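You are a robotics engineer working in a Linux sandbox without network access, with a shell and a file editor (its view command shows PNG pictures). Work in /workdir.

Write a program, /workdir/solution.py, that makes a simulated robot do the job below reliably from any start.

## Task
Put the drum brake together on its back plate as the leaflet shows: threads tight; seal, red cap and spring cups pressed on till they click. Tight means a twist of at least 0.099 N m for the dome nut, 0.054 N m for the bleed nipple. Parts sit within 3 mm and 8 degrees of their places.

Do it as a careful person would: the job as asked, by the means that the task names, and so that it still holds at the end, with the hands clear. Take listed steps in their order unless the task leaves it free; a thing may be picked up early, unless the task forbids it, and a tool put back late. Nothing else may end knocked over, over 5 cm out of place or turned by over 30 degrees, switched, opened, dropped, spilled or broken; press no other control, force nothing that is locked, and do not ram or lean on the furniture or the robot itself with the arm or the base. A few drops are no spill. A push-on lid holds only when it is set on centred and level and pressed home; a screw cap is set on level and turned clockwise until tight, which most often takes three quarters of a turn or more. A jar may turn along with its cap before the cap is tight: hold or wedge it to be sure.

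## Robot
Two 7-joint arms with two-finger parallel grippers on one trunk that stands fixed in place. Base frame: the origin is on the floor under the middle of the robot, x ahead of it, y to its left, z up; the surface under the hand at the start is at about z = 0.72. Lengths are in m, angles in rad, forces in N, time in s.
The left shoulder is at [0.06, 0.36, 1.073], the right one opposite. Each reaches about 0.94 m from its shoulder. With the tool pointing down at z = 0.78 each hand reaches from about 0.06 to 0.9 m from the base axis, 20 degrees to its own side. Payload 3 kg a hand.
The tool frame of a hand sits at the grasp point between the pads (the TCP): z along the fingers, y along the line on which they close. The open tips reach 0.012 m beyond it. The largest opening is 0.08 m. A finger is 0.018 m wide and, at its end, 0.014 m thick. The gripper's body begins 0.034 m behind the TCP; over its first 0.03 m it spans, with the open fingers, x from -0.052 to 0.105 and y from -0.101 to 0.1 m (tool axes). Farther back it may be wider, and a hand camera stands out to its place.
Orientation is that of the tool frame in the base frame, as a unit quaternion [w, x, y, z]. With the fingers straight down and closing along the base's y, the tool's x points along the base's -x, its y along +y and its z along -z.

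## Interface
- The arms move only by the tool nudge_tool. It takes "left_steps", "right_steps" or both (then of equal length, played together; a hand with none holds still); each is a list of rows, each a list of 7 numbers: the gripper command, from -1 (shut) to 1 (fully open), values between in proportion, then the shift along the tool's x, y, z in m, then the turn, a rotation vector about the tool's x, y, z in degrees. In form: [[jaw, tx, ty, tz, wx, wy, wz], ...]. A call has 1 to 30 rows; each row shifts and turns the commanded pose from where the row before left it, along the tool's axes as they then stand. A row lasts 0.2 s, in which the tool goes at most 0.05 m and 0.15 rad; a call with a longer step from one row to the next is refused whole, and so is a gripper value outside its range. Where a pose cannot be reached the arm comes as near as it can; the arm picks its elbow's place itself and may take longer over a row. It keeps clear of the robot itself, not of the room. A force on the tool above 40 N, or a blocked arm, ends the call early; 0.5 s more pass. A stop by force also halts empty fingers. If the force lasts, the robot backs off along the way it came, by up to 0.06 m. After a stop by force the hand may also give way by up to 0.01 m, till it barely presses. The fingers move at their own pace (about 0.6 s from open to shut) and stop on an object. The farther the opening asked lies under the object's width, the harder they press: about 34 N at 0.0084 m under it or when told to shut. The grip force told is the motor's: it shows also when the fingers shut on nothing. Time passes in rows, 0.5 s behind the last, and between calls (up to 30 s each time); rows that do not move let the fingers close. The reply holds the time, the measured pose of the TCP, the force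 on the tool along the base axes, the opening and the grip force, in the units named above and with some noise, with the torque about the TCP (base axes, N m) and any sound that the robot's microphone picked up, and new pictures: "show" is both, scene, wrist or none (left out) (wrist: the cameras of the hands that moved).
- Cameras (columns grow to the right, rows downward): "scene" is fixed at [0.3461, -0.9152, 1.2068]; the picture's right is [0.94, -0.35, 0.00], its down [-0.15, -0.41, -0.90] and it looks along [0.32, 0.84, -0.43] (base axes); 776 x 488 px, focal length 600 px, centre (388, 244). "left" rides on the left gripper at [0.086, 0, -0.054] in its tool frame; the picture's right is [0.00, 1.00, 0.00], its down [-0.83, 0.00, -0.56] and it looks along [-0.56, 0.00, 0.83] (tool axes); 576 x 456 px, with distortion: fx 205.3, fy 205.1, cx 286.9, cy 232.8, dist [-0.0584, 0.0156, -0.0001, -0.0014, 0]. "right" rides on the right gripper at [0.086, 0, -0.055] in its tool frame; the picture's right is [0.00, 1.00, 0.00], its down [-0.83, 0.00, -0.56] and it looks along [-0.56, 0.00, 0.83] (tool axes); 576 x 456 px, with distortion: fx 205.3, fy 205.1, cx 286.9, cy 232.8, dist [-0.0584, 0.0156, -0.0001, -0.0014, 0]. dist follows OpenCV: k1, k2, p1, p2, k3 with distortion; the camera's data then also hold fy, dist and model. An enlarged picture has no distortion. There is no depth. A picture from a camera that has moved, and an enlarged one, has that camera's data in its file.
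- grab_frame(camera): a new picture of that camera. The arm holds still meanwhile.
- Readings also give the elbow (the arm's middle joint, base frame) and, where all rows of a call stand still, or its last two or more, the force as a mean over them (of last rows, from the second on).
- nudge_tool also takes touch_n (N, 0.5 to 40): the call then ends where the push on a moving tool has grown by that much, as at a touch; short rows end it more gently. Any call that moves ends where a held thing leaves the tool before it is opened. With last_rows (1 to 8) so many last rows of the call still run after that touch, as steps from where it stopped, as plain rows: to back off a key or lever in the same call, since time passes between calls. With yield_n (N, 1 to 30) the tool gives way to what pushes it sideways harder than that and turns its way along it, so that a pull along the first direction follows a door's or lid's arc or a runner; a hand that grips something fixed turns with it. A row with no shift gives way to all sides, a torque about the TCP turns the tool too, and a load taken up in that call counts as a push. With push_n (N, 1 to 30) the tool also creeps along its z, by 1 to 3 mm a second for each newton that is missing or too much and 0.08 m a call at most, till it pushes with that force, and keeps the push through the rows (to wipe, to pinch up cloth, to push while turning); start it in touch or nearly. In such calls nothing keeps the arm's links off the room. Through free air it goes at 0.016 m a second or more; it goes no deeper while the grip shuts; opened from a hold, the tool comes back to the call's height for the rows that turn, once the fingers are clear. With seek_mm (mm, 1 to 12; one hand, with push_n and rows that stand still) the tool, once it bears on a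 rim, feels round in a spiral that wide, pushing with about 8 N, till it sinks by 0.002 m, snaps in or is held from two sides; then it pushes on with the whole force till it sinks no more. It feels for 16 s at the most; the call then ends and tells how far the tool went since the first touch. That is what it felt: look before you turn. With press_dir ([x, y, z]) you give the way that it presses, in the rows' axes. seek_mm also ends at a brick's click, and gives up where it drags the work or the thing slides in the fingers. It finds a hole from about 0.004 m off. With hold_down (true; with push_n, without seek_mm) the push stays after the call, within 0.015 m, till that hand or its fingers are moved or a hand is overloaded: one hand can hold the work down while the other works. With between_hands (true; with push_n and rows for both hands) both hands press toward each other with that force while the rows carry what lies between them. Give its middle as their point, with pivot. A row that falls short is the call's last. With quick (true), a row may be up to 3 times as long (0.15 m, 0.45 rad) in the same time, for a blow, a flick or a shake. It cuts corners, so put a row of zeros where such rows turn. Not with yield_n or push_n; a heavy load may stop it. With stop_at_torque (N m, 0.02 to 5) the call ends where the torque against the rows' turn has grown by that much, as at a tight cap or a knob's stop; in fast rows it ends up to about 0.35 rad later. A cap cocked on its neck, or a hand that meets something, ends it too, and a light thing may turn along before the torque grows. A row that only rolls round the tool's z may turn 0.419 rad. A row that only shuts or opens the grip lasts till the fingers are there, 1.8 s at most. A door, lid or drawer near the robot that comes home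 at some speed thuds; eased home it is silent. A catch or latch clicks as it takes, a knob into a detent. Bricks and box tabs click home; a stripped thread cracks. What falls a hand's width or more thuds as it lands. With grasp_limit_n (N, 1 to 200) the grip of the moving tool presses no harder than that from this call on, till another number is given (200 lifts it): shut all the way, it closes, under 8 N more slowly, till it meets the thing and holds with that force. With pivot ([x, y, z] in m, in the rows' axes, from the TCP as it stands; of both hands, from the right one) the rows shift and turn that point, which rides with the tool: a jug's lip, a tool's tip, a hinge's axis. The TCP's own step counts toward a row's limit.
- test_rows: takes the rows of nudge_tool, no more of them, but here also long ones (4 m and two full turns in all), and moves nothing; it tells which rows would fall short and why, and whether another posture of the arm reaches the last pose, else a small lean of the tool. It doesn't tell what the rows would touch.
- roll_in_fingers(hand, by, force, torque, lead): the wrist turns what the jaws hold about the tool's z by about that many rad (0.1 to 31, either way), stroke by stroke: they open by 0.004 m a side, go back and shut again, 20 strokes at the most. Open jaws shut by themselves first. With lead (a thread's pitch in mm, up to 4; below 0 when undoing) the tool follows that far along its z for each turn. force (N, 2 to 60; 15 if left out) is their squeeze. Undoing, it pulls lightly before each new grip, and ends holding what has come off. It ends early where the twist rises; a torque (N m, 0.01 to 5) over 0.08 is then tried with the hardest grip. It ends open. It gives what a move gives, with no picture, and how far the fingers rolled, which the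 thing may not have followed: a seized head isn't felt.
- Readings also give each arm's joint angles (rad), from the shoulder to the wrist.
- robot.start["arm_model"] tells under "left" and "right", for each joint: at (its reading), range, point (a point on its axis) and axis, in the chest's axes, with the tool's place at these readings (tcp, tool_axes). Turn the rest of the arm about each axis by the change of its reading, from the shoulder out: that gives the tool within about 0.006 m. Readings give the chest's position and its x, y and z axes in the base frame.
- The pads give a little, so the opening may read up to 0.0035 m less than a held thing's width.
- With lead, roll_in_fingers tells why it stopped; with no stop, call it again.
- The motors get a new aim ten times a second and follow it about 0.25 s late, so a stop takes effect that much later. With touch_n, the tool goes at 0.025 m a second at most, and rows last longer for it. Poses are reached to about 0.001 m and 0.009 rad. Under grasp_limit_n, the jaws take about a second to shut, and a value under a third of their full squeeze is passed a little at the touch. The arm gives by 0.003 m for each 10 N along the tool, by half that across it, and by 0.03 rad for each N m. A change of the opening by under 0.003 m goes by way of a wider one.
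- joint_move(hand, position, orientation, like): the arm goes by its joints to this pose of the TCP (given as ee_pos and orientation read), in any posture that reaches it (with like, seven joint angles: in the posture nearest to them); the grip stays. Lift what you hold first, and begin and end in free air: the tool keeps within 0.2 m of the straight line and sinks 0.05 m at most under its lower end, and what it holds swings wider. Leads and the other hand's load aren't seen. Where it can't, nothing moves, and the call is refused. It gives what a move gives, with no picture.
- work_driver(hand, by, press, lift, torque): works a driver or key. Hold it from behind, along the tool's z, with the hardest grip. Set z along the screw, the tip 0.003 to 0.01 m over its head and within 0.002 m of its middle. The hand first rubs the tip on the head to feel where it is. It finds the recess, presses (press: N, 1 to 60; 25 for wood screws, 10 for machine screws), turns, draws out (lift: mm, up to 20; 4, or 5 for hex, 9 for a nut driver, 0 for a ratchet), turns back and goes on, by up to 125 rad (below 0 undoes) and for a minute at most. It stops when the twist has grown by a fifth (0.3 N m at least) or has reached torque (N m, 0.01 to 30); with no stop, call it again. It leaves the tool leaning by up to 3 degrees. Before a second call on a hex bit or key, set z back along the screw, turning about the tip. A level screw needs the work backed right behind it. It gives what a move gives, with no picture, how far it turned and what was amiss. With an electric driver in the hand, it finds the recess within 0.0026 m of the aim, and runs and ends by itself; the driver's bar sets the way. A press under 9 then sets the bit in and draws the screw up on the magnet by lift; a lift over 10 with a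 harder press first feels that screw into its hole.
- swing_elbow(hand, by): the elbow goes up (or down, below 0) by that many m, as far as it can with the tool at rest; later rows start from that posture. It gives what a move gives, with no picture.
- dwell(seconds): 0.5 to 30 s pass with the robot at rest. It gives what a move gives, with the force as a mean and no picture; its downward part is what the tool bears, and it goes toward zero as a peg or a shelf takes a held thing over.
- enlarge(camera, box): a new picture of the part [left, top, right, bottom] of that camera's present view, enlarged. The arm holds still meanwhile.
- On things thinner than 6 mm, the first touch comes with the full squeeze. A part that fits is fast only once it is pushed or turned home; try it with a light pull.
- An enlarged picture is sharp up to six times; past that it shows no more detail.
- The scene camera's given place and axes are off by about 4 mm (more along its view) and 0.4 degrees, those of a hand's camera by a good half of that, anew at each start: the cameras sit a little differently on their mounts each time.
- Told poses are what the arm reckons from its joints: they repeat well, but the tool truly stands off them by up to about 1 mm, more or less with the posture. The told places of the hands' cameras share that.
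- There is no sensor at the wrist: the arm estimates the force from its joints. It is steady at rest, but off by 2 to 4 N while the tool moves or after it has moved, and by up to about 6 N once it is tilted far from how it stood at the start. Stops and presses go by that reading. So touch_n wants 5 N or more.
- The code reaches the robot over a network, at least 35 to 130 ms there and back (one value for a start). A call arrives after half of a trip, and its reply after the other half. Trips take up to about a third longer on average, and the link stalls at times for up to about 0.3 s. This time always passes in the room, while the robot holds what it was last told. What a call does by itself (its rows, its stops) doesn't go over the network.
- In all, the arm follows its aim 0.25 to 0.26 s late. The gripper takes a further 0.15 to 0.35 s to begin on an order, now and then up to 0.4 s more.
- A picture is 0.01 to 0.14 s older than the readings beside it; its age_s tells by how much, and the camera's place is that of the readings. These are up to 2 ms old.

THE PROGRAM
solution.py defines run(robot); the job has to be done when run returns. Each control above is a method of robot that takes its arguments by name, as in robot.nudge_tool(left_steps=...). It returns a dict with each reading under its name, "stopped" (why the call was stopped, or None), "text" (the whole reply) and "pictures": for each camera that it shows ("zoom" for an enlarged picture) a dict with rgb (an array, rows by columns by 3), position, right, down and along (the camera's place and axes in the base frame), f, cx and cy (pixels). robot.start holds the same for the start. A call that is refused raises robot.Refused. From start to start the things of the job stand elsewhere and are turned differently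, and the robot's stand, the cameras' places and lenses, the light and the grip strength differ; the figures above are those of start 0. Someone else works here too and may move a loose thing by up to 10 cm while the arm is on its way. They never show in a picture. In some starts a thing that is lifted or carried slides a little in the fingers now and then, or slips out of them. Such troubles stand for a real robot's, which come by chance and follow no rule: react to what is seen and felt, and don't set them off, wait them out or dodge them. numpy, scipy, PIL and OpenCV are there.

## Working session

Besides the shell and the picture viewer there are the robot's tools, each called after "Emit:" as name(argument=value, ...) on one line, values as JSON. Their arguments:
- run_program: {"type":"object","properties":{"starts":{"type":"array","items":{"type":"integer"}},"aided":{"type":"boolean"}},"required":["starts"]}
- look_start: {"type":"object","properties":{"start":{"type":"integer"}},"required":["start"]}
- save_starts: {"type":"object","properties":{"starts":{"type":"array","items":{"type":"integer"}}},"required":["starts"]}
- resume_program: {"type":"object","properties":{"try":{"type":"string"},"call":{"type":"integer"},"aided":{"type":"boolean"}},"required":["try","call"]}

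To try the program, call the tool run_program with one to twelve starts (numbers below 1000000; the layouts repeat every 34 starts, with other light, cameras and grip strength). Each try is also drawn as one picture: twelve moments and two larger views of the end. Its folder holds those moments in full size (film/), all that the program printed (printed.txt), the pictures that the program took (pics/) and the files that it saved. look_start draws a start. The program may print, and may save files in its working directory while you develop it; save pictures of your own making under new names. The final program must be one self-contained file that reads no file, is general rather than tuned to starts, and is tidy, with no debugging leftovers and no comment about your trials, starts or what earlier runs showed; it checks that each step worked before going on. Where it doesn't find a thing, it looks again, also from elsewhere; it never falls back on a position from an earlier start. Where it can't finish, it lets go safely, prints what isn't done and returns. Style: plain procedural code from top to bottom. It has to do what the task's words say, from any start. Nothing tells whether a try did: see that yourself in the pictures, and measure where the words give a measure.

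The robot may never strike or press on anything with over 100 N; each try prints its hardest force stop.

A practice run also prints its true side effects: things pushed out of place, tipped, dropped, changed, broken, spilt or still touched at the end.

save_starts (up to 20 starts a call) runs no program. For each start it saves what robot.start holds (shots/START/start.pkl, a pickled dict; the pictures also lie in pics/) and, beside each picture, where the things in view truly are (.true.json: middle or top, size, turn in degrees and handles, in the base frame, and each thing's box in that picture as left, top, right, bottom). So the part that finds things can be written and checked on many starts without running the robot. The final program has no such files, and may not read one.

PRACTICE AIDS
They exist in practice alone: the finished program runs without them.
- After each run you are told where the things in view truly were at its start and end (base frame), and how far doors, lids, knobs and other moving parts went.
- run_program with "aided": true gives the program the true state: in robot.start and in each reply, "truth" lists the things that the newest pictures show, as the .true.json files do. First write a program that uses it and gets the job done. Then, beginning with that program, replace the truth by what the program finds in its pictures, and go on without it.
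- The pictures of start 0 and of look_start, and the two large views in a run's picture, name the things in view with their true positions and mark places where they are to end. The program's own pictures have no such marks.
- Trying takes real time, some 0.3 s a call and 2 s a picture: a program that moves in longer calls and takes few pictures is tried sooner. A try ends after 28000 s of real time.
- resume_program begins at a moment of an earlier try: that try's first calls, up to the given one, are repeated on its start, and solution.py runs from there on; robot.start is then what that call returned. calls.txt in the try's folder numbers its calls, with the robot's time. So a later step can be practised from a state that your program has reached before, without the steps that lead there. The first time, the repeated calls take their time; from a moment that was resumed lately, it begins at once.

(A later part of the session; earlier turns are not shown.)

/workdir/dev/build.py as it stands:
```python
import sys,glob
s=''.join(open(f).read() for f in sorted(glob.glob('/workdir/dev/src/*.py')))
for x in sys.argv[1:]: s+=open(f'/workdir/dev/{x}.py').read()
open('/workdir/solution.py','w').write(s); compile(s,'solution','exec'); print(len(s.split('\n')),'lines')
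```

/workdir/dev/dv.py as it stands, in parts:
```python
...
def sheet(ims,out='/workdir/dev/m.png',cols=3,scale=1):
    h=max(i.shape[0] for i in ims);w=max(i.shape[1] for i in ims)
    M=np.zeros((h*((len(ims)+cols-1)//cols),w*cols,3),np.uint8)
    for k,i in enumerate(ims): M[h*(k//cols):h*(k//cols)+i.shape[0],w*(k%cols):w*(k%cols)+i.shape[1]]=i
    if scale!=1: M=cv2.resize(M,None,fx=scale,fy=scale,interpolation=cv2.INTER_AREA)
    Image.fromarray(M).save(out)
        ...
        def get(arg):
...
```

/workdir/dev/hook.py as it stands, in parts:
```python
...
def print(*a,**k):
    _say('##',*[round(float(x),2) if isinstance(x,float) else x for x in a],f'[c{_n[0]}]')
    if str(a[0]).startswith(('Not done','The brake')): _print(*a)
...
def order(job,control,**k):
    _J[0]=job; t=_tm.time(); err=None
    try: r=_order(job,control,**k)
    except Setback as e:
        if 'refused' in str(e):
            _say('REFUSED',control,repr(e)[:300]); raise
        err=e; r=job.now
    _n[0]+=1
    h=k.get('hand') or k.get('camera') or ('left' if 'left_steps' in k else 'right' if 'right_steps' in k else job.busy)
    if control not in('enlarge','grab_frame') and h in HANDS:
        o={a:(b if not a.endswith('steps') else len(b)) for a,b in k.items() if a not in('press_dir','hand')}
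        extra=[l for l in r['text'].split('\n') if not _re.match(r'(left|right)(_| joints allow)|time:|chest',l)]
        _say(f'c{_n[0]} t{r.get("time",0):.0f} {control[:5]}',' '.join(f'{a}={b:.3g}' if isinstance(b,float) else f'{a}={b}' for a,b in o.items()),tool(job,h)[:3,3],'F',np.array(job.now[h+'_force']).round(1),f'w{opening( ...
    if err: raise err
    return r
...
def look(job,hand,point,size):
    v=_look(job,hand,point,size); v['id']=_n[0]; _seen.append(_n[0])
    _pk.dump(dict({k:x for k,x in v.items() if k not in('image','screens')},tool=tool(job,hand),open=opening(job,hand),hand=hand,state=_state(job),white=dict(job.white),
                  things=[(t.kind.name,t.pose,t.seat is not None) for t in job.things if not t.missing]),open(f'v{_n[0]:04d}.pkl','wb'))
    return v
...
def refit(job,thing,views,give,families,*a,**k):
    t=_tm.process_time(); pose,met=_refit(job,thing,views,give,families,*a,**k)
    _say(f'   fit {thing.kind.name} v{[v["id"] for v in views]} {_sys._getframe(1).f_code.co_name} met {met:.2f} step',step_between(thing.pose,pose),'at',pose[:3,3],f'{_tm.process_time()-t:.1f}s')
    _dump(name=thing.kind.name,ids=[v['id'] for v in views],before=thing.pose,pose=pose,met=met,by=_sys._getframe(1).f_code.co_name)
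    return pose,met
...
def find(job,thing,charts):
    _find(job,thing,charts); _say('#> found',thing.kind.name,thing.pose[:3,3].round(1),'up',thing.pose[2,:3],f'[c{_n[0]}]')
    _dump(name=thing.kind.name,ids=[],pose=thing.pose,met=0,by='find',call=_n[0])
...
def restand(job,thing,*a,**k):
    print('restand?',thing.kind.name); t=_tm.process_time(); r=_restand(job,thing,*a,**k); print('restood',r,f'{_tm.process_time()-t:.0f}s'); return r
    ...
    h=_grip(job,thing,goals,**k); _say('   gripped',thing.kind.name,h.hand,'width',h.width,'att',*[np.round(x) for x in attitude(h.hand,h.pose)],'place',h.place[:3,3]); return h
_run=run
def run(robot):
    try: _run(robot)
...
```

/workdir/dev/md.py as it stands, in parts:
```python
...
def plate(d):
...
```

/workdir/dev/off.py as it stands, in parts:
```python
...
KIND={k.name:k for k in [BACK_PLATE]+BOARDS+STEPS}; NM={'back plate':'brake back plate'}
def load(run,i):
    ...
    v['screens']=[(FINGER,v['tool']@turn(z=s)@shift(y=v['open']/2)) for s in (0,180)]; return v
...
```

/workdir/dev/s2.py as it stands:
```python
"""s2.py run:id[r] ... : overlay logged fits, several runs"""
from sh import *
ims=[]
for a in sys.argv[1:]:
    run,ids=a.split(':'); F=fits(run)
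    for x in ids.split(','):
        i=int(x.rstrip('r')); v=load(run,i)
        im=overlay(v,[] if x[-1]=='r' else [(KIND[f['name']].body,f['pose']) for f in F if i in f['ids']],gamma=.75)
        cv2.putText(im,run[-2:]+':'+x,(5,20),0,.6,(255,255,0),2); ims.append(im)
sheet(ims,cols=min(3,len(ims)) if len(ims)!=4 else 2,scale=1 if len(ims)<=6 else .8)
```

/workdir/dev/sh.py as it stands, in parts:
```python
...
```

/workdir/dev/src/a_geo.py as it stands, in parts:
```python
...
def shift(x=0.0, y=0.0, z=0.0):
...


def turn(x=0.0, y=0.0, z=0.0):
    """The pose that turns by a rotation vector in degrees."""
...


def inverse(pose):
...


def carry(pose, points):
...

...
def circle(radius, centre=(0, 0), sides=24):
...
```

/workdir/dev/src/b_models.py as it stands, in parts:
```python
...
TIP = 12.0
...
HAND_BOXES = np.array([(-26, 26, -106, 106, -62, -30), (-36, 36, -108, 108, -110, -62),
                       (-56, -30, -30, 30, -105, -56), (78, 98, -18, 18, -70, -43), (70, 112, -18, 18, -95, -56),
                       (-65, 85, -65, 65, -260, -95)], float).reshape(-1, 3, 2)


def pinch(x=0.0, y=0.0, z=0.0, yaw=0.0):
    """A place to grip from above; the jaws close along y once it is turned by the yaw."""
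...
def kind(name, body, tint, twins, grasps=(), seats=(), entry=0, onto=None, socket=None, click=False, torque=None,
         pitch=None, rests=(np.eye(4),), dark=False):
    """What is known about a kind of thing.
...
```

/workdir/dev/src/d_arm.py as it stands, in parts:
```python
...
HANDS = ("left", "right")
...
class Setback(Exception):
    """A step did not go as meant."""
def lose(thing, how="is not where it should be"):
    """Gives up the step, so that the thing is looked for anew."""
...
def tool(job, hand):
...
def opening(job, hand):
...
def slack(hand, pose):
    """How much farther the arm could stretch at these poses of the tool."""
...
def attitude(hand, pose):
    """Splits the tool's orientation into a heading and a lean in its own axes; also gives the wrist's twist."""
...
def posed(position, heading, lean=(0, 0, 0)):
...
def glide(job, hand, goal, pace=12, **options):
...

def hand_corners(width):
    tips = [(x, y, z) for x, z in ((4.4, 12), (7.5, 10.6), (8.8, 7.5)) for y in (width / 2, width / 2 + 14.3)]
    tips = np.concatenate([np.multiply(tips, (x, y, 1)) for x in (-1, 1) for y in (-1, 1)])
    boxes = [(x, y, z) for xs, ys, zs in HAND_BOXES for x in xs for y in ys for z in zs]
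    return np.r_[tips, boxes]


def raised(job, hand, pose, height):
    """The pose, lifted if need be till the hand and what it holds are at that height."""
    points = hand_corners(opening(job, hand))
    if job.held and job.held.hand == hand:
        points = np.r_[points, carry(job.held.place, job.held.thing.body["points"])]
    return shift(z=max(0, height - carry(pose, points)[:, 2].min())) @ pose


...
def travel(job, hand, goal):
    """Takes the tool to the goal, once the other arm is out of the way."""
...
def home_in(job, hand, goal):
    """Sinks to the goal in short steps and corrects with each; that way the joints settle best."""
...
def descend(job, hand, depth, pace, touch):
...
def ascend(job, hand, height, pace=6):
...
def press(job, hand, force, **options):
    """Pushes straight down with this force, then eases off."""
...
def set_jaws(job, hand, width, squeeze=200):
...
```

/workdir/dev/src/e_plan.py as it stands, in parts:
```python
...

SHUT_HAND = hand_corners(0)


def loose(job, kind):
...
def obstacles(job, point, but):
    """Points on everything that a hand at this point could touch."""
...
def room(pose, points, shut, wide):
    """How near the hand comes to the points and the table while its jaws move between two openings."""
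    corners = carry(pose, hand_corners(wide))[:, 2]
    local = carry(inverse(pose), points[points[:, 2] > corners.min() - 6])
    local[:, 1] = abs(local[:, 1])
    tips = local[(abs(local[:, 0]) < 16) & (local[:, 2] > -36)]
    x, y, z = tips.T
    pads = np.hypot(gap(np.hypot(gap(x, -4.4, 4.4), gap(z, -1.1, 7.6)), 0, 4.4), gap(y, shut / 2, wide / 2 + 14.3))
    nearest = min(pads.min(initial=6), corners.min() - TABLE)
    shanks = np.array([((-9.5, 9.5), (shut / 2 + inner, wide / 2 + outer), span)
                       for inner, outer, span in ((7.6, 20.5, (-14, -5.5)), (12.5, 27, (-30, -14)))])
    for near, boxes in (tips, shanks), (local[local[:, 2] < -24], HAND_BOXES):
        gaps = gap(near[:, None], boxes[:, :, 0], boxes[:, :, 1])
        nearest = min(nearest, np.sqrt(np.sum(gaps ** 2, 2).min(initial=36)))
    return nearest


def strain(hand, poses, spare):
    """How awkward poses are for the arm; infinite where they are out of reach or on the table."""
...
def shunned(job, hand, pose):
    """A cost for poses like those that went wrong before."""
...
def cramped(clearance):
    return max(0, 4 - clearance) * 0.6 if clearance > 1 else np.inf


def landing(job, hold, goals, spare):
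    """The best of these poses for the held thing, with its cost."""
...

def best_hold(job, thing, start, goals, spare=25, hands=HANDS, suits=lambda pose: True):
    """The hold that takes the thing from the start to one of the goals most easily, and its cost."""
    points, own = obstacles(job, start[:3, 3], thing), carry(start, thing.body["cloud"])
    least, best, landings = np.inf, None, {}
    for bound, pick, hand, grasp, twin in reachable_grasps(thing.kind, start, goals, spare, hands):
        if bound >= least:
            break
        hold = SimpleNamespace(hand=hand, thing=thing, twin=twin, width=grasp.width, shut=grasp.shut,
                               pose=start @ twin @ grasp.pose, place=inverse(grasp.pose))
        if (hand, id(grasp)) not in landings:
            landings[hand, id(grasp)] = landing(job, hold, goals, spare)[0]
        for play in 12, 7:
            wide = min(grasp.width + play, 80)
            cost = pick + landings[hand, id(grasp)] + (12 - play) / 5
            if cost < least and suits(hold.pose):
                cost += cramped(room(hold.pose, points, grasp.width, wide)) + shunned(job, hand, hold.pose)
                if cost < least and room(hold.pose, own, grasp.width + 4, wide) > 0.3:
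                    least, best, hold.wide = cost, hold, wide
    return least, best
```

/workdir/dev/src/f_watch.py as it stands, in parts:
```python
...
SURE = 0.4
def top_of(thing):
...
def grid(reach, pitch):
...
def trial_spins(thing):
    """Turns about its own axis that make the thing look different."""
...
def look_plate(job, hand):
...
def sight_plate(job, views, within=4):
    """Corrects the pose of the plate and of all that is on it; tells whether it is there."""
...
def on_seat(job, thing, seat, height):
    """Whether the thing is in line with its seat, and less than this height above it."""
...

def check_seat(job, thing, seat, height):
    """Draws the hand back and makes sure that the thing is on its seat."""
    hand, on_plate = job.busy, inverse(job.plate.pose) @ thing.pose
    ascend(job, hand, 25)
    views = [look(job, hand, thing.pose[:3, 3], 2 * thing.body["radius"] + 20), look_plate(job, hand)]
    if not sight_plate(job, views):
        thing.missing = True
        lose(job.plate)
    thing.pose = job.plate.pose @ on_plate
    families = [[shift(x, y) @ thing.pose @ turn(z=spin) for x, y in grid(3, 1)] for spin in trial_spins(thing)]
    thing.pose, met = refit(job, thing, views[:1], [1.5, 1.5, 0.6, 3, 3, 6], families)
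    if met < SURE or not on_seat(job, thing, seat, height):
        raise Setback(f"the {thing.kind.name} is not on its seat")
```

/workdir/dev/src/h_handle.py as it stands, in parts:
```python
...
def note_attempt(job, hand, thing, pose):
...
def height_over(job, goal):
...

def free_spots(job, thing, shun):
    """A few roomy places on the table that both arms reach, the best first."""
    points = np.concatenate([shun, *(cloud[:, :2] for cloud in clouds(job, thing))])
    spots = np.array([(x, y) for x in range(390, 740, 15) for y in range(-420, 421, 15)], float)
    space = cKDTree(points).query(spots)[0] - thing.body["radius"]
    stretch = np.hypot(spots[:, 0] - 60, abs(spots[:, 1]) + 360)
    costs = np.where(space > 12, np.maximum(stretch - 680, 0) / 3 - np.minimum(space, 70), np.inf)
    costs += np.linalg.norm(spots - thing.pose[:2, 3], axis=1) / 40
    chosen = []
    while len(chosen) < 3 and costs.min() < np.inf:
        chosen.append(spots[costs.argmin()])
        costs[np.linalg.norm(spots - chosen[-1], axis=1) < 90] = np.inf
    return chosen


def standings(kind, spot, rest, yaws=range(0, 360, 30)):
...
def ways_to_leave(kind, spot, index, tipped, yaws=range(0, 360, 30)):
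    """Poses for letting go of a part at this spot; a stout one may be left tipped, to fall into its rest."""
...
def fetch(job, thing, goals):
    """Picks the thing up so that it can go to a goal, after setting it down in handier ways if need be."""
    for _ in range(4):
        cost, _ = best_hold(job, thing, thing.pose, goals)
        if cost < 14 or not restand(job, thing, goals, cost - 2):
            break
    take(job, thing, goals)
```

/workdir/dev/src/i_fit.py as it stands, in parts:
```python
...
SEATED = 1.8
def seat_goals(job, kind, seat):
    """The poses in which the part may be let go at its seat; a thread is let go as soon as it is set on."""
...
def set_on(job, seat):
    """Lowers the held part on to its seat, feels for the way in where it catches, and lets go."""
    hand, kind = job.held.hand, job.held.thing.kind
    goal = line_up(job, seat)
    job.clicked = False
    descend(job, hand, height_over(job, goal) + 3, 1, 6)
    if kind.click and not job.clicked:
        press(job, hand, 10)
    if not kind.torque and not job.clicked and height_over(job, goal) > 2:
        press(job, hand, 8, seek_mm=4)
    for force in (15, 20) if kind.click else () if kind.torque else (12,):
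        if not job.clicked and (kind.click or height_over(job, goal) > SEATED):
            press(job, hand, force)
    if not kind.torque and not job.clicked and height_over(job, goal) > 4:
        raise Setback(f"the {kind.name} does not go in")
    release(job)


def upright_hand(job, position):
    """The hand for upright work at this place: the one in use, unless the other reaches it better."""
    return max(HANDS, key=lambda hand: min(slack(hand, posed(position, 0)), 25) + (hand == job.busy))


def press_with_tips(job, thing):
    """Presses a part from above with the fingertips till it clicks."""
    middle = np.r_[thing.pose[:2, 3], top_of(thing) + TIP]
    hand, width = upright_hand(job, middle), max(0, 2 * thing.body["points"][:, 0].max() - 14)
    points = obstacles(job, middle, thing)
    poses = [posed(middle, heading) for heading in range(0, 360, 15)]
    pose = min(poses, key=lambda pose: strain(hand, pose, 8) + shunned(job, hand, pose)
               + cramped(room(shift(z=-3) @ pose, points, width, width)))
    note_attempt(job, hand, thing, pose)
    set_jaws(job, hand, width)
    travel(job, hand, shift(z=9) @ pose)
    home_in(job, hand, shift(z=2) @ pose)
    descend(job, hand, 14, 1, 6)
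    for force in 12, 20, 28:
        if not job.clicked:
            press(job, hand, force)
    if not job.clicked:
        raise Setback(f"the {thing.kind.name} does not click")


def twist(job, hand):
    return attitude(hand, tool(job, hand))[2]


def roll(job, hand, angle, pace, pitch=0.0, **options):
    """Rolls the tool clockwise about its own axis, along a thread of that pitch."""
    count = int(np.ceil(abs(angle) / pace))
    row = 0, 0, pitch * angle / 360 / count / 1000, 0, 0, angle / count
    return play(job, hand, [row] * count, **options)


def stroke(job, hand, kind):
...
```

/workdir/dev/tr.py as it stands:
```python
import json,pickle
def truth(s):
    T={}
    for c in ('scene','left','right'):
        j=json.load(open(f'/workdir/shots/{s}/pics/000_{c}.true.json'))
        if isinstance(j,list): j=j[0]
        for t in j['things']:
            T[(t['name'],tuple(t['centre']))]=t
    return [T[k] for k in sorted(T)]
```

```bash
cd /workdir/dev; awk '/== wheel/,/== dust/' ../runs/021_start5/log.txt | cut -c1-170 | sed 's/right_steps/r/;s/left_steps/l/;s/nudge //' | awk 'NR<100' | tail -82
```

```text
c193 t597 r=2 [682.6  65.3 781.6] F [ 1.4  0.4 -1.9] w25.2 
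c194 t598 r=2 [682.7  66.7 778.1] F [ 0.5  0.1 -1.8] w25.2 
c195 t599 r=2 [682.2  65.4 776.1] F [ 0.8  0.4 -1.6] w25.2 
c196 t600 r=2 [681.6  66.  774.2] F [ 1.1 -0.4 -1.6] w25.2 
c197 t600 r=1 [682.8  66.4 772.6] F [ 1.5 -0.3 -1.5] w25.2 
c198 t603 r=12 touch_n=6 [682.7  65.8 770.4] F [ 1.6  0.4 -2.3] w25.2 stopped in row 8 (right hand): the force on the tool changed by as much as was asked
c199 t620 r=8 push_n=8 seek_mm=4 [679.1  59.9 763.6] F [ 0.7 10.1  6.6] w25.2 the right tool went since the first touch: [-0.0038, -0.006, -0.0004]
c200 t621 r=1 [678.8  59.  763.5] F [ 1.5 10.3  3.7] w25.2 
c201 t623 r=1 grasp_limit_n=200 [678.8  59.  763.5] F [0.9 1.7 1.1] w32.0 
c202 t625 r=5 [680.2  55.4 786.1] F [ 1.  -0.2 -0.5] w32.0 
   fit back plate v[203, 204] sight_plate met 0.65 step [-3.28 -3.73  0.03 -0.03 -0.13 -2.3 ] at [614.91  61.66 720.83] 0.3s
   fit wheel cylinder v[203] check_seat met 0.27 step [ 3.98  1.89  1.    0.66 -0.81  1.24] at [679.15  54.76 756.8 ] 0.3s
## Setback: the wheel cylinder is not on its seat. [c204]
c205 t627 r=1 grasp_limit_n=200 [680.2  55.5 786.1] F [ 1.4 -0.3 -0.4] w38.0 
c206 t629 r=7 [679.7  55.4 825.8] F [ 0.2  0.4 -0.7] w38.0 
c207 t630 l=1 grasp_limit_n=200 [ 380.6  499.9 1001.1] F [ 0.2 -0.5  0.2] w79.6 
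c208 t636 r=24 [ 378.7 -497.6 1003.1] F [ 2.6  1.9 -0.2] w38.0 
c209 t637 r=4 [ 380.6 -500.7 1000.1] F [ 1.8  0.4 -0.3] w38.0 
c210 t642 l=21 [678.5  54.6 856.6] F [-0.5 -0.4  1.3] w79.6 
c212 t646 l=16 [679.6  54.4 857. ] F [ 0.  -0.3  1.5] w79.6 
   exam wheel cylinder v[211, 213] sure 0.65 at [678.4  58.9 756. ] up [0. 0. 1.] 0.5s
#> found wheel cylinder [678.4  58.9 756. ] up [-0. -0.  1.] [c213]
## == wheel cylinder [678.  59. 756.] [c213]
## == bleed nipple [ 547. -135.  741.] [c213]
c214 t648 l=1 grasp_limit_n=200 [679.6  54.4 857.1] F [ 0.  -0.3  1.3] w24.4 
c215 t652 l=19 [ 547.2 -134.8  767.3] F [ 0.1 -1.1  0.6] w24.4 
   fit bleed nipple v[216] sight met 0.64 step [-0.54 -0.83 -0.56  0.08  0.   -0.09] at [ 546.47 -135.81  739.94] 0.3s
c217 t654 l=2 [ 546.3 -135.5  764.9] F [ 0.  -1.1  1.3] w24.4 
c218 t655 l=2 [ 546.4 -135.7  762.6] F [-0.6 -0.6  1.2] w24.4 
c219 t657 l=6 touch_n=8 [ 546.8 -135.8  747.7] F [-0.3 -0.8  2. ] w24.4 
c220 t658 l=1 grasp_limit_n=200 [ 546.6 -136.2  748. ] F [-0.4 -0.8  2. ] w11.0 
   gripped bleed nipple left width 12 att -73.0 [ 0. -0.  0.] 18.0 place [0.42 0.   8.06]
c221 t660 l=6 [ 546.  -136.   769.9] F [-1.3 -1.3 -0.6] w11.0 
   fit bleed nipple v[222] sight_held met 0.56 step [ 0.02 -0.1   0.63 -0.94 -0.29 -0.13] at [ 545.88 -135.71  762.47] 0.3s
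   fit bleed nipple v[222] sight_held met 0.58 step [ 0.14 -0.54  0.3  -0.61 -0.19 -0.11] at [ 546.01 -136.16  762.14] 0.3s
c223 t664 l=13 [678.8  59.3 808.7] F [ 0.1 -0.4  1.7] w11.0 
   fit bleed nipple v[224] sight_held met 0.58 step [-0.   -0.07  0.63 -0.93 -0.12  0.32] at [678.82  59.68 801.27] 0.4s
   fit bleed nipple v[224] sight_held met 0.59 step [-0.02 -0.37  0.42 -0.73 -0.12  0.29] at [678.81  59.38 801.06] 0.4s
   fit back plate v[224, 225] sight_plate met 0.71 step [-0.44 -0.39 -0.23  0.19  0.11 -0.3 ] at [614.47  61.27 720.59] 0.3s
   fit wheel cylinder v[224, 225] sight_seated met 0.57 step [ 0.54  1.15  0.82  0.04 -0.29  0.24] at [678.53  59.22 756.45] 0.1s
c226 t666 l=2 [679.   58.9 806.1] F [0.  0.4 1.1] w11.0 
c227 t667 l=2 [678.7  59.  803.6] F [0.  0.3 0.9] w11.0 
c228 t668 l=2 [677.9  58.6 801. ] F [ 0.6 -0.1  0.9] w11.0 
c229 t669 l=2 [678.8  59.1 798.9] F [ 0.  -1.6  0.4] w11.0 
c230 t670 l=1 [678.5  59.1 797.7] F [-0.7 -1.7  0.3] w11.0 
c231 t671 l=9 touch_n=6 [678.3  58.7 796.2] F [-1.1 -0.8  0.7] w11.0 stopped in row 6 (left hand): the force on the tool changed by as much as was asked; t
c232 t673 l=1 grasp_limit_n=200 [678.2  58.7 796.2] F [-0.7 -0.6  0.3] w18.0 
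c233 t674 l=5 [678.7  59.2 821.4] F [-1.  -1.  -0.7] w18.0 
   fit back plate v[234, 235] sight_plate met 0.72 step [-0.48  0.23  0.    0.09 -0.    0.05] at [613.99  61.5  720.59] 0.3s
   fit bleed nipple v[234] check_seat met 0.66 step [ 0.28  0.41  0.58 -0.57  0.19 -0.35] at [678.07  59.43 789.14] 0.4s
c236 t676 l=1 grasp_limit_n=200 [678.6  59.2 821. ] F [-0.6 -0.9 -0.7] w22.0 
c237 t683 l=30 [678.7  59.4 838.1] F [-0.5 -0.4  0.3] w22.0 
c238 t684 l=5 [678.8  59.1 817.5] F [-0.2 -0.1  0.9] w22.0 
c239 t686 l=2 [678.3  59.9 814.6] F [-0.2 -0.8  1.5] w22.0 
c240 t686 l=2 [677.6  59.2 812.2] F [ 0.1 -1.   1.4] w22.0 
c241 t688 l=2 [678.2  59.4 809.5] F [-0.6 -1.3  1.8] w22.0 
c242 t690 l=7 touch_n=8 [678.3  59.  796.9] F [-0.3 -1.1  1.1] w22.0 
c243 t691 l=1 grasp_limit_n=20.3 [678.2  58.9 797. ] F [-0.2 -0.8  1.3] w11.4 
c244 t692 l=23 stop_at_torque=0.0864 [677.6  58.8 796.6] F [ 1.1 -0.5  0.4] w11.4 stopped in row 3 (left hand): the torque grew by the amount asked; the co
c245 t693 l=2 [677.5  58.7 796.6] F [-0.1 -0.5  1.5] w11.4 
c246 t694 l=2 [678.   59.1 796.6] F [-0.1 -0.5  1.9] w11.4 
c247 t695 l=2 [677.9  59.1 796.6] F [-0.7 -1.2  1.7] w11.4 
c248 t696 l=2 [677.9  59.2 796.5] F [ 0.  -0.9  1.6] w11.4 
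c249 t700 l=18 stop_at_torque=0.0864 [678.1  59.  796.5] F [-0.2 -0.6  0.6] w11.4 stopped in row 12 (left hand): the torque grew by the amount asked; the c
c250 t701 l=2 [678.3  59.  796.4] F [-0.9 -1.   0.3] w11.4 
c251 t702 l=2 [678.4  59.  796.4] F [-0.9 -0.5  0.4] w11.4 
c252 t703 l=2 [678.4  59.  796.4] F [0.6 0.3 0.3] w11.4 
c253 t704 l=2 [678.5  59.1 796.3] F [0.7 0.  1.4] w11.4 
c254 t706 l=5 stop_at_torque=0.0864 [678.9  59.1 796.3] F [ 0.3 -0.3  0.9] w11.4 stopped in row 4 (left hand): the torque grew by the amount asked; the com
c255 t707 l=2 [678.9  59.1 796.2] F [ 1.1 -1.5  0.8] w11.4 
c256 t708 l=2 [678.9  59.  796.2] F [ 0.  -0.2  0.8] w11.4 
c257 t710 l=2 [679.   59.  796.2] F [-0.5 -1.3  0.9] w11.4 
c258 t710 l=2 [679.   59.  796.2] F [-1.  -1.4  0.7] w11.4 
c259 t712 l=1 grasp_limit_n=200 [679.   58.9 796.2] F [-0.7 -1.4  0.9] w22.4 
c260 t715 l=12 [678.9  58.9 796.5] F [ 0.2 -0.6  0.3] w22.4 
c261 t716 l=1 [678.8  59.  796.6] F [ 0.1 -0.8  0.1] w22.4 
c262 t717 l=1 grasp_limit_n=20.3 [678.5  59.4 796.6] F [-0.1 -0.9 -0.2] w11.4 
c263 t722 l=21 stop_at_torque=0.0864 [678.2  59.2 796.1] F [-0.6  0.6  0.8] w11.4 
c264 t723 l=1 grasp_limit_n=200 [678.2  59.2 796. ] F [-0.8 -0.1  0.5] w22.4 
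c265 t726 l=12 [678.2  59.5 796.1] F [-0.5 -0.1  1.9] w22.4 
c266 t728 l=1 grasp_limit_n=20.3 [678.2  59.3 796.1] F [-1.1 -0.1  1.4] w11.4 
c267 t730 l=23 stop_at_torque=0.0864 [678.2  59.3 796. ] F [-1.2 -1.5  1.3] w11.4 stopped in row 5 (left hand): the torque grew by the amount asked; the co
```

```bash
cd /workdir/dev; awk '/== wheel/,/== dust/' ../runs/021_start5/log.txt | cut -c1-170 | sed 's/right_steps/r/;s/left_steps/l/;s/nudge //' | head -19; python3 s2.py 021_start5:182,188,190,191,203,204
```

```text
## == wheel cylinder [ 693. -375.  742.] [c179]
c180 t573 r=1 grasp_limit_n=200 [ 379.5 -500.3  999.6] F [ 0.4  0.3 -1. ] w37.8 
c181 t578 l=21 [ 380.5  499.9 1001.3] F [-0.5 -1.   0.2] w10.4 
c182 t582 r=17 [ 692.9 -375.1  769.6] F [1.2 0.4 0.2] w37.8 
   fit wheel cylinder v[183] sight met 0.68 step [ 0.4  -0.1   0.17  0.12  0.22 -0.1 ] at [ 693.15 -375.37  742.17] 0.3s
c184 t583 r=2 [ 692.5 -375.3  767.3] F [ 0.6 -0.3  0.4] w37.8 
c185 t584 r=2 [ 692.5 -375.2  765.2] F [ 0.3 -0.1 -0.7] w37.8 
c186 t586 r=7 touch_n=8 [ 692.8 -375.   749.9] F [0.9 0.  1. ] w37.8 
c187 t587 r=1 grasp_limit_n=200 [ 692.9 -375.1  749.9] F [ 0.8 -0.2  0.8] w25.2 
   gripped wheel cylinder right width 26 att -13.0 [-0.  1.  0.] -57.0 place [-0.38  0.    7.72]
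c188 t589 r=6 [ 692.7 -375.7  772.3] F [-0.2  0.4 -2.4] w25.2 
   fit wheel cylinder v[189] sight_held met 0.62 step [-0.07 -0.02 -0.25  0.05 -0.25  0.39] at [ 692.93 -375.78  764.33] 0.1s
   fit wheel cylinder v[189] sight_held met 0.62 step [-0.19  0.   -0.2   0.06 -0.16  0.39] at [ 692.81 -375.76  764.38] 0.1s
c190 t595 r=25 [683.2  65.6 783.9] F [-0.2  1.4 -1.7] w25.2 
   fit wheel cylinder v[191] sight_held met 0.53 step [ 0.02 -0.09 -0.27  0.15  0.05  0.43] at [683.26  65.88 775.91] 0.1s
   fit wheel cylinder v[191] sight_held met 0.54 step [ 0.02 -0.35 -0.15 -0.1   0.07  0.42] at [683.26  65.62 776.03] 0.1s
   fit back plate v[191, 192] sight_plate met 0.62 step [ 0.28  0.14  0.16 -0.27  0.18 -0.03] at [618.19  65.39 720.79] 0.3s
c193 t597 r=2 [682.6  65.3 781.6] F [ 1.4  0.4 -1.9] w25.2 
c194 t598 r=2 [682.7  66.7 778.1] F [ 0.5  0.1 -1.8] w25.2 Traceback (most recent call last):
  File "/workdir/dev/s2.py", line 7, in <module>
    i=int(x.rstrip('r')); v=load(run,i)
                            ~~~~^^^^^^^
  File "/workdir/dev/sh.py", line 5, in load
    v=pickle.load(open(f'/workdir/runs/{run}/v{i:04d}.pkl','rb')); v['rgb']=v['rgb'][:max(int(v['centre'][1]+.76*v['f']),20)]; v['image']=developed(v['rgb'])
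                  ~~~~^^^^^^^^^^^^^^^^^^^^^^^^^^^^^^^^^^^^^^^^^^
FileNotFoundError: [Errno 2] No such file or directory: '/workdir/runs/021_start5/v0182.pkl'
```

View /workdir/dev/m.png

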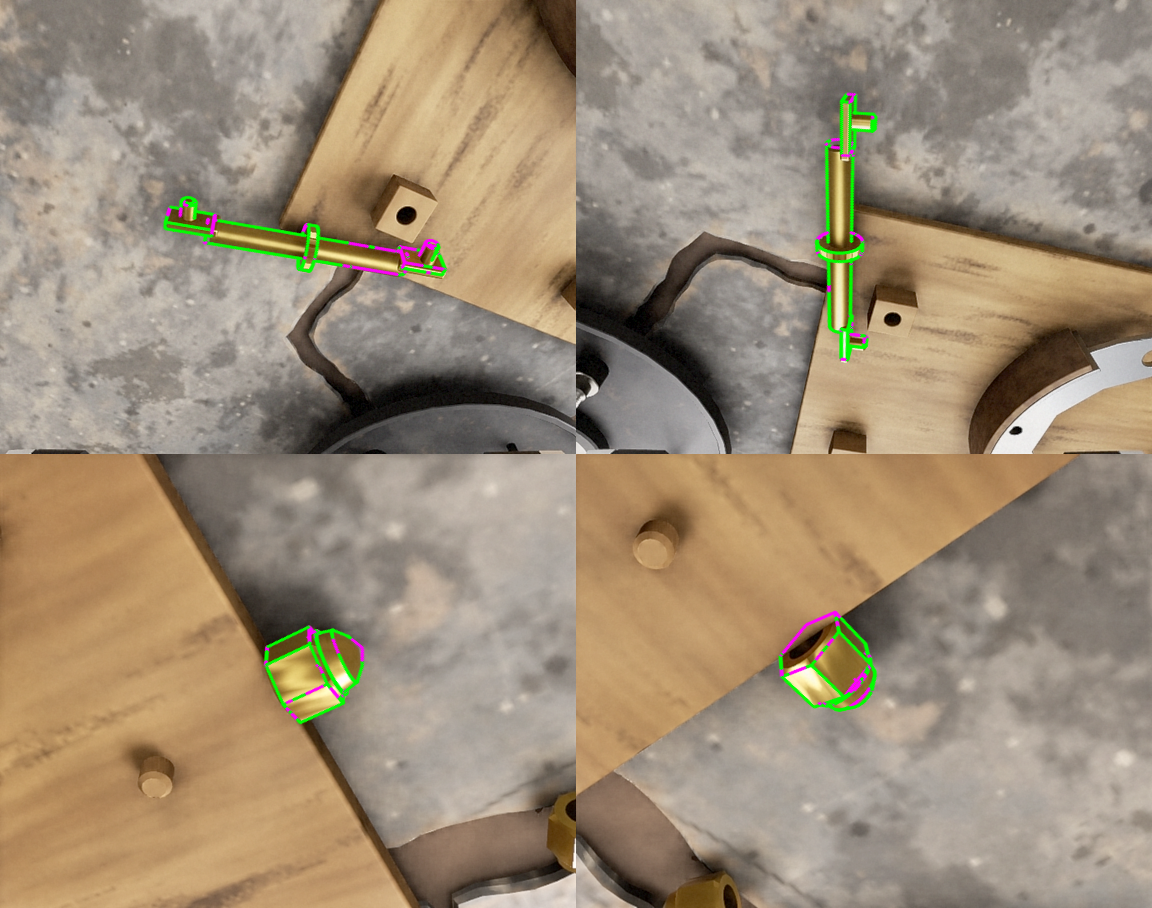

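```bash
cd /workdir/dev; cat >> off.py <<'EOF'
def job_st(run,call):
    S=pickle.load(open(f'/workdir/runs/{run}/st{call:04d}.pkl','rb'))
    things=[SimpleNamespace(kind=KIND[n],body=KIND[n].body,pose=p,seat=s,missing=m) for n,p,s,m in S['things']]
    return SimpleNamespace(things=things,plate=things[0],held=None,white=S['white'],failures=[],busy=S['busy'])
def plan_png(job,marks=(),out='/workdir/dev/m.png'):
    im=np.full((700,1200,3),255,np.uint8); P=lambda p:(int(600-p[1]),int(1000-p[0]))
    for t in job.things:
        if t.missing: continue
        for p in carry(t.pose,t.body['points']): cv2.circle(im,P(p),1,(0,0,0) if t.kind.seats else (160,160,160),-1)
    for m in marks: cv2.circle(im,P(m),6,(255,0,0),2)
    sheet([im],out,1)
EOF
cat > t36.py <<'EOF'
from off import *
job=job_st('021_start14',241); th=loose(job,KIND['bleed nipple'])[0]; kind=th.kind
goals=seat_goals(job,kind,kind.seats[0]); print(th.pose)
spots=free_spots(job,th,np.empty((0,2))); print(spots)
for spot in spots:
    t=time.time(); places=ways_to_leave(kind,spot,1,False); c,h=best_hold(job,th,th.pose,places); print('move lying',c,h and attitude(h.hand,h.pose),time.time()-t)
    t=time.time(); print([round(best_hold(job,th,s,goals)[0],1) for s in standings(kind,spot,kind.rests[1])],time.time()-t)
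    t=time.time(); print([round(best_hold(job,th,s,ways_to_leave(kind,spot,0,True))[0],1) for s in standings(kind,spot,kind.rests[1])[::3]],time.time()-t)
plan_png(job,spots)
EOF
python3 t36.py
```

```text
[[  0.84  -0.    -0.54 592.97]
 [ -0.54  -0.    -0.84 -83.15]
 [  0.     1.    -0.   726.02]
 [  0.     0.     0.     1.  ]]
[array([ 525., -105.]), array([465., -30.]), array([ 465., -180.])]
move lying inf None 14.365763425827026
[np.float64(15.7), np.float64(15.9), inf, inf, inf, np.float64(22.1), np.float64(15.9), np.float64(18.2), np.float64(15.3), np.float64(15.6), np.float64(15.1), np.float64(14.9)] 7.015650749206543
[inf, inf, inf, inf] 0.1326432228088379
move lying inf None 13.322100639343262
[np.float64(14.7), np.float64(17.9), np.float64(18.2), inf, np.float64(18.6), np.float64(16.1), np.float64(17.9), np.float64(14.9), np.float64(15.2), np.float64(15.6), np.float64(15.1), np.float64(14.9)] 6.663208484649658
[inf, inf, inf, inf] 0.11747455596923828
move lying inf None 8.57627248764038
[np.float64(15.8), np.float64(16.0), np.float64(15.9), np.float64(15.2), np.float64(14.9), np.float64(14.8), np.float64(14.8), np.float64(15.0), np.float64(15.4), np.float64(15.4), np.float64(15.0), np.float64(15.7)] 4.522423028945923
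[inf, inf, inf, inf] 0.13215875625610352
```

View /workdir/dev/m.png

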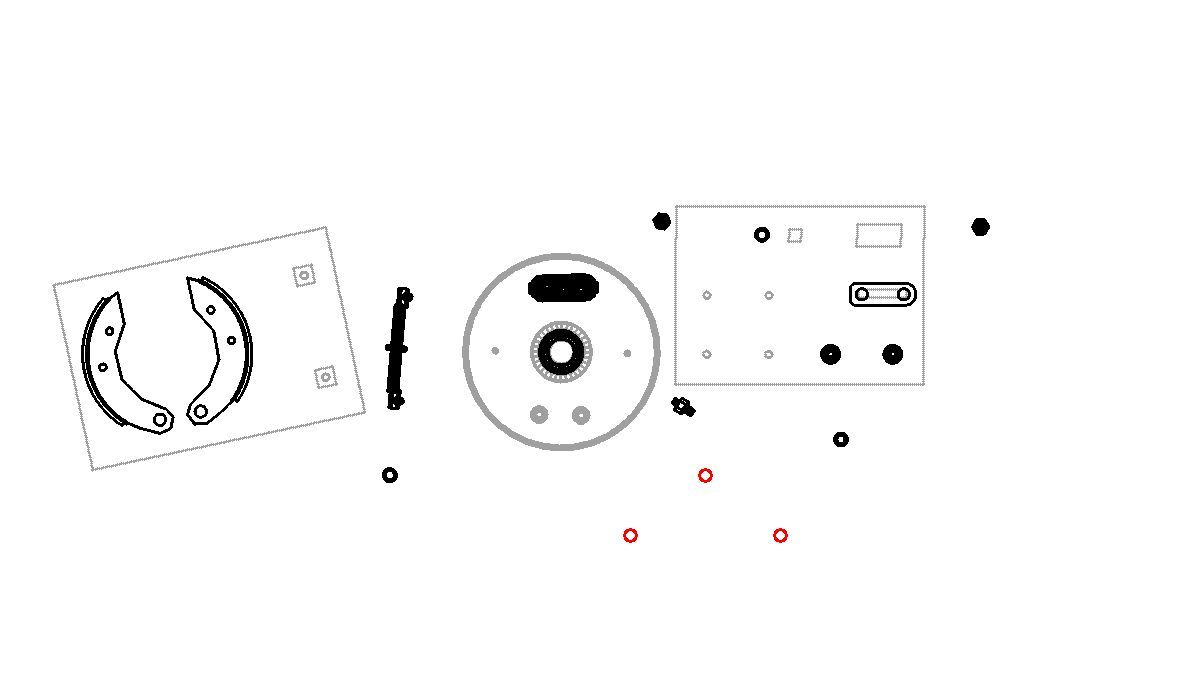

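```bash
cd /workdir/dev; cp -r src src_021; python3 - <<'EOF'
def sub(f,a,b,n=1):
    s=open('src/'+f).read(); assert s.count(a)>=1,(f,a); open('src/'+f,'w').write(s.replace(a,b))
def cut(f,a,b,new):
    s=open('src/'+f).read(); i=s.index(a); j=s.index(b,i) if b else len(s); open('src/'+f,'w').write(s[:i]+new+s[j:])
cut('d_arm.py','def hand_corners(','def raised(','''def hand_corners(width):
    tips = np.multiply(TIP_CORNERS + (0, width / 2, 0), [[(x, y, 1)] for x in (-1, 1) for y in (-1, 1)])
    return np.r_[tips.reshape(-1, 3), BOX_CORNERS]


''')
sub('b_models.py','''(-65, 85, -65, 65, -260, -95)], float).reshape(-1, 3, 2)
''','''(-65, 85, -65, 65, -260, -95)], float).reshape(-1, 3, 2)
BOX_CORNERS = np.array([corner for box in HAND_BOXES for corner in product(*box)])
TIP_CORNERS = np.array([(x, y, z) for x, z in ((4.4, 12), (7.5, 10.6), (8.8, 7.5)) for y in (0, 14.3)])
''')
sub('e_plan.py','''    for near, boxes in (tips, shanks), (local[local[:, 2] < -24], HAND_BOXES):
        gaps''','''    for near, boxes in (tips, shanks), (local[local[:, 2] < -24], HAND_BOXES):
        if nearest < TIGHTEST:
            break
        gaps''')
sub('e_plan.py','''SHUT_HAND = hand_corners(0)
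''','''SHUT_HAND = hand_corners(0)
TIGHTEST = 0.7
''')
sub('e_plan.py',"    return max(0, 4 - clearance) * 0.6 if clearance > 1 else np.inf","    return max(0, 4 - clearance) * 0.6 + 4 * max(0, 1.2 - clearance) if clearance > TIGHTEST else np.inf")
cut('e_plan.py','        if (hand, id(grasp)) not in landings:',None,'''        known = landings.get((hand, id(grasp)), bound - pick)
        if pick + known >= least or not suits(hold.pose):
            continue
        squeeze, hold.wide = easiest_opening(hold, points, own)
        if pick + known + squeeze < least:
            if (hand, id(grasp)) not in landings:
                landings[hand, id(grasp)] = landing(job, hold, goals, spare)[0]
            cost = pick + squeeze + shunned(job, hand, hold.pose) + landings[hand, id(grasp)]
            if cost < least:
                least, best = cost, hold
    return least, best
''')
sub('e_plan.py','def best_hold(','''def easiest_opening(hold, points, own):
    """How wide to open the jaws on the way to a hold, between these points and those of the thing, after its cost."""
    options = [(np.inf, 0)]
    for play, cost in (4.5, 3), (7, 1), (12, 0):
        wide = min(hold.width + play, 80)
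        cost += cramped(room(hold.pose, points, hold.width, wide))
        if cost == np.inf or room(hold.pose, own, hold.width + 4, wide) < 0.3:
            break
        options.append((cost, wide))
    return min(options)


def best_hold(''')
sub('e_plan.py',"        if nearest < TIGHTEST:\n","        if nearest < 0.3:\n")
# fingertips on top
cut('i_fit.py','def upright_hand(','def twist(','''def press_with_tips(job, thing):
    """Presses a part from above with the fingertips till it clicks."""
    touch_top(job, thing, max(0, 2 * thing.body["points"][:, 0].max() - 14))
    for force in 12, 20, 28:
        if not job.clicked:
            press(job, job.busy, force)
    if not job.clicked:
        raise Setback(f"the {thing.kind.name} does not click")


''')
sub('h_handle.py','def free_spots(','''def upright_hand(job, position):
    """The hand for upright work at this place: the one in use, unless the other reaches it better."""
    return max(HANDS, key=lambda hand: min(slack(hand, posed(position, 0)), 25) + (hand == job.busy))


def touch_top(job, thing, width, way=(0, 0)):
    """Sets the fingertips on the top of a thing, turned so that they are free to go that way."""
    middle = np.r_[thing.pose[:2, 3], top_of(thing) + TIP]
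    hand, points = upright_hand(job, middle), obstacles(job, middle, thing)
    poses = [posed(middle, heading, (0, lean, 0)) for heading in range(0, 360, 15) for lean in (0, -15, 15, -30)]
    costs = [strain(hand, pose, 8) + shunned(job, hand, pose)
             + sum(cramped(room(shift(*spot, -1) @ pose, points, width, width)) for spot in ((0, 0), way)) for pose in poses]
    if min(costs) == np.inf:
        lose(thing, "cannot be got at")
    pose = poses[np.argmin(costs)]
    note_attempt(job, hand, thing, pose)
    set_jaws(job, hand, width)
    travel(job, hand, shift(z=9) @ pose)
    home_in(job, hand, shift(z=2) @ pose)
    descend(job, hand, 6, 0.7, 5)


def draw_out(job, thing):
    """Drags a thing that lies too close to something toward free space."""
    here = thing.pose[:2, 3]
    points = obstacles(job, thing.pose[:3, 3], thing)
    walls = cKDTree(np.r_[points[points[:, 2] > thing.pose[2, 3] - 3, :2], [here + (200, 0)]])
    way = max(circle(24), key=lambda way: walls.query(here + np.outer((0.3, 0.6, 1), way))[0].sum() - way[0] / 4)
    touch_top(job, thing, 0, way)
    glide(job, job.busy, shift(*way) @ tool(job, job.busy), 1.5)
    ascend(job, job.busy, 20, 3)
    thing.pose, thing.missing = shift(*way * 0.7) @ thing.pose, True
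    find(job, thing, [])


def free_spots(''')
sub('h_handle.py','''        cost, _ = best_hold(job, thing, thing.pose, goals)
        if cost < 14 or not restand(job, thing, goals, cost - 2):
            break
''','''        cost, hold = best_hold(job, thing, thing.pose, goals)
        if cost < 14 or not restand(job, thing, goals, cost - 2):
            if hold:
                break
            draw_out(job, thing)
''')
sub('i_fit.py','''    if kind.click and not job.clicked:
        press(job, hand, 10)
''','''    if not kind.torque and not job.clicked and (kind.click or height_over(job, goal) > SEATED):
        press(job, hand, 10 if kind.click else 7)
''')
cut('f_watch.py','def check_seat(',None,'''def check_seat(job, thing, seat, height):
    """Draws the hand back and makes sure that the thing is on its seat."""
    hand, on_plate = job.busy, inverse(job.plate.pose) @ thing.pose
    ascend(job, hand, 25)
    views = [look(job, hand, thing.pose[:3, 3], 2 * thing.body["radius"] + 20), look_plate(job, hand)]
    if not sight_plate(job, views):
        thing.missing = True
        lose(job.plate)
    families = [[shift(x, y) @ pose @ turn(z=spin) for x, y in grid(3, 1)]
                for pose in (thing.pose, job.plate.pose @ on_plate) for spin in trial_spins(thing)]
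    thing.pose, met = refit(job, thing, views[:1], [1.5, 1.5, 0.6, 3, 3, 6], families)
    if met < SURE or not on_seat(job, thing, seat, height):
        raise Setback(f"the {thing.kind.name} is not on its seat")
''')
s=open('hook.py').read()
s=s.replace("""f'w{opening(job,h):.1f}',' | '.join(extra)[:330])""","""f'w{opening(job,h):.1f}',f'M{job.now[h+"_moment"][2]:.3f}' if 'stop_at_torque' in k or len(k.get(h+'_steps',[]))<3 else '',' | '.join(extra)[:330])""")
s=s.replace("_run=run\n","""_draw_out=draw_out
def draw_out(job,thing):
    print('draw_out',thing.kind.name); return _draw_out(job,thing)
_run=run
""")
open('hook.py','w').write(s)
EOF
cat > t36.py <<'EOF'
from off import *
for run,call in ('021_start14',241),:
  job=job_st(run,call); th=loose(job,KIND['bleed nipple'])[0]; kind=th.kind
  goals=seat_goals(job,kind,kind.seats[0])
  t=time.time(); c,h=best_hold(job,th,th.pose,goals); print('direct',c,h and attitude(h.hand,h.pose),time.time()-t)
  spots=free_spots(job,th,np.empty((0,2))); print(spots)
  for spot in spots[:1]:
    t=time.time(); places=ways_to_leave(kind,spot,1,False); c,h=best_hold(job,th,th.pose,places); print('move lying',c,h and (attitude(h.hand,h.pose),h.width,h.wide),time.time()-t)
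    t=time.time(); print([round(float(best_hold(job,th,s,goals)[0]),1) for s in standings(kind,spot,kind.rests[1])],time.time()-t)
EOF
python3 t36.py
```

```text
direct 20.771700543481167 (np.float64(-122.85005531158879), array([-0., 40.,  0.]), np.float64(-37.513590230838275)) 0.12671828269958496
[array([ 525., -105.]), array([465., -30.]), array([ 465., -180.])]
move lying 13.956344302814363 ((np.float64(57.14994468728722), array([  0., -10.,   0.]), np.float64(-15.0719910943792)), 13.9, 18.4) 0.9697074890136719
[15.7, 15.9, inf, inf, inf, 22.3, 15.9, 18.2, 15.3, 15.6, 15.1, 14.9] 6.772007465362549
```

```bash
cd /workdir/dev; python3 -m pyflakes --version 2>/dev/null; python3 build.py hook
```

```text
1831 lines
```

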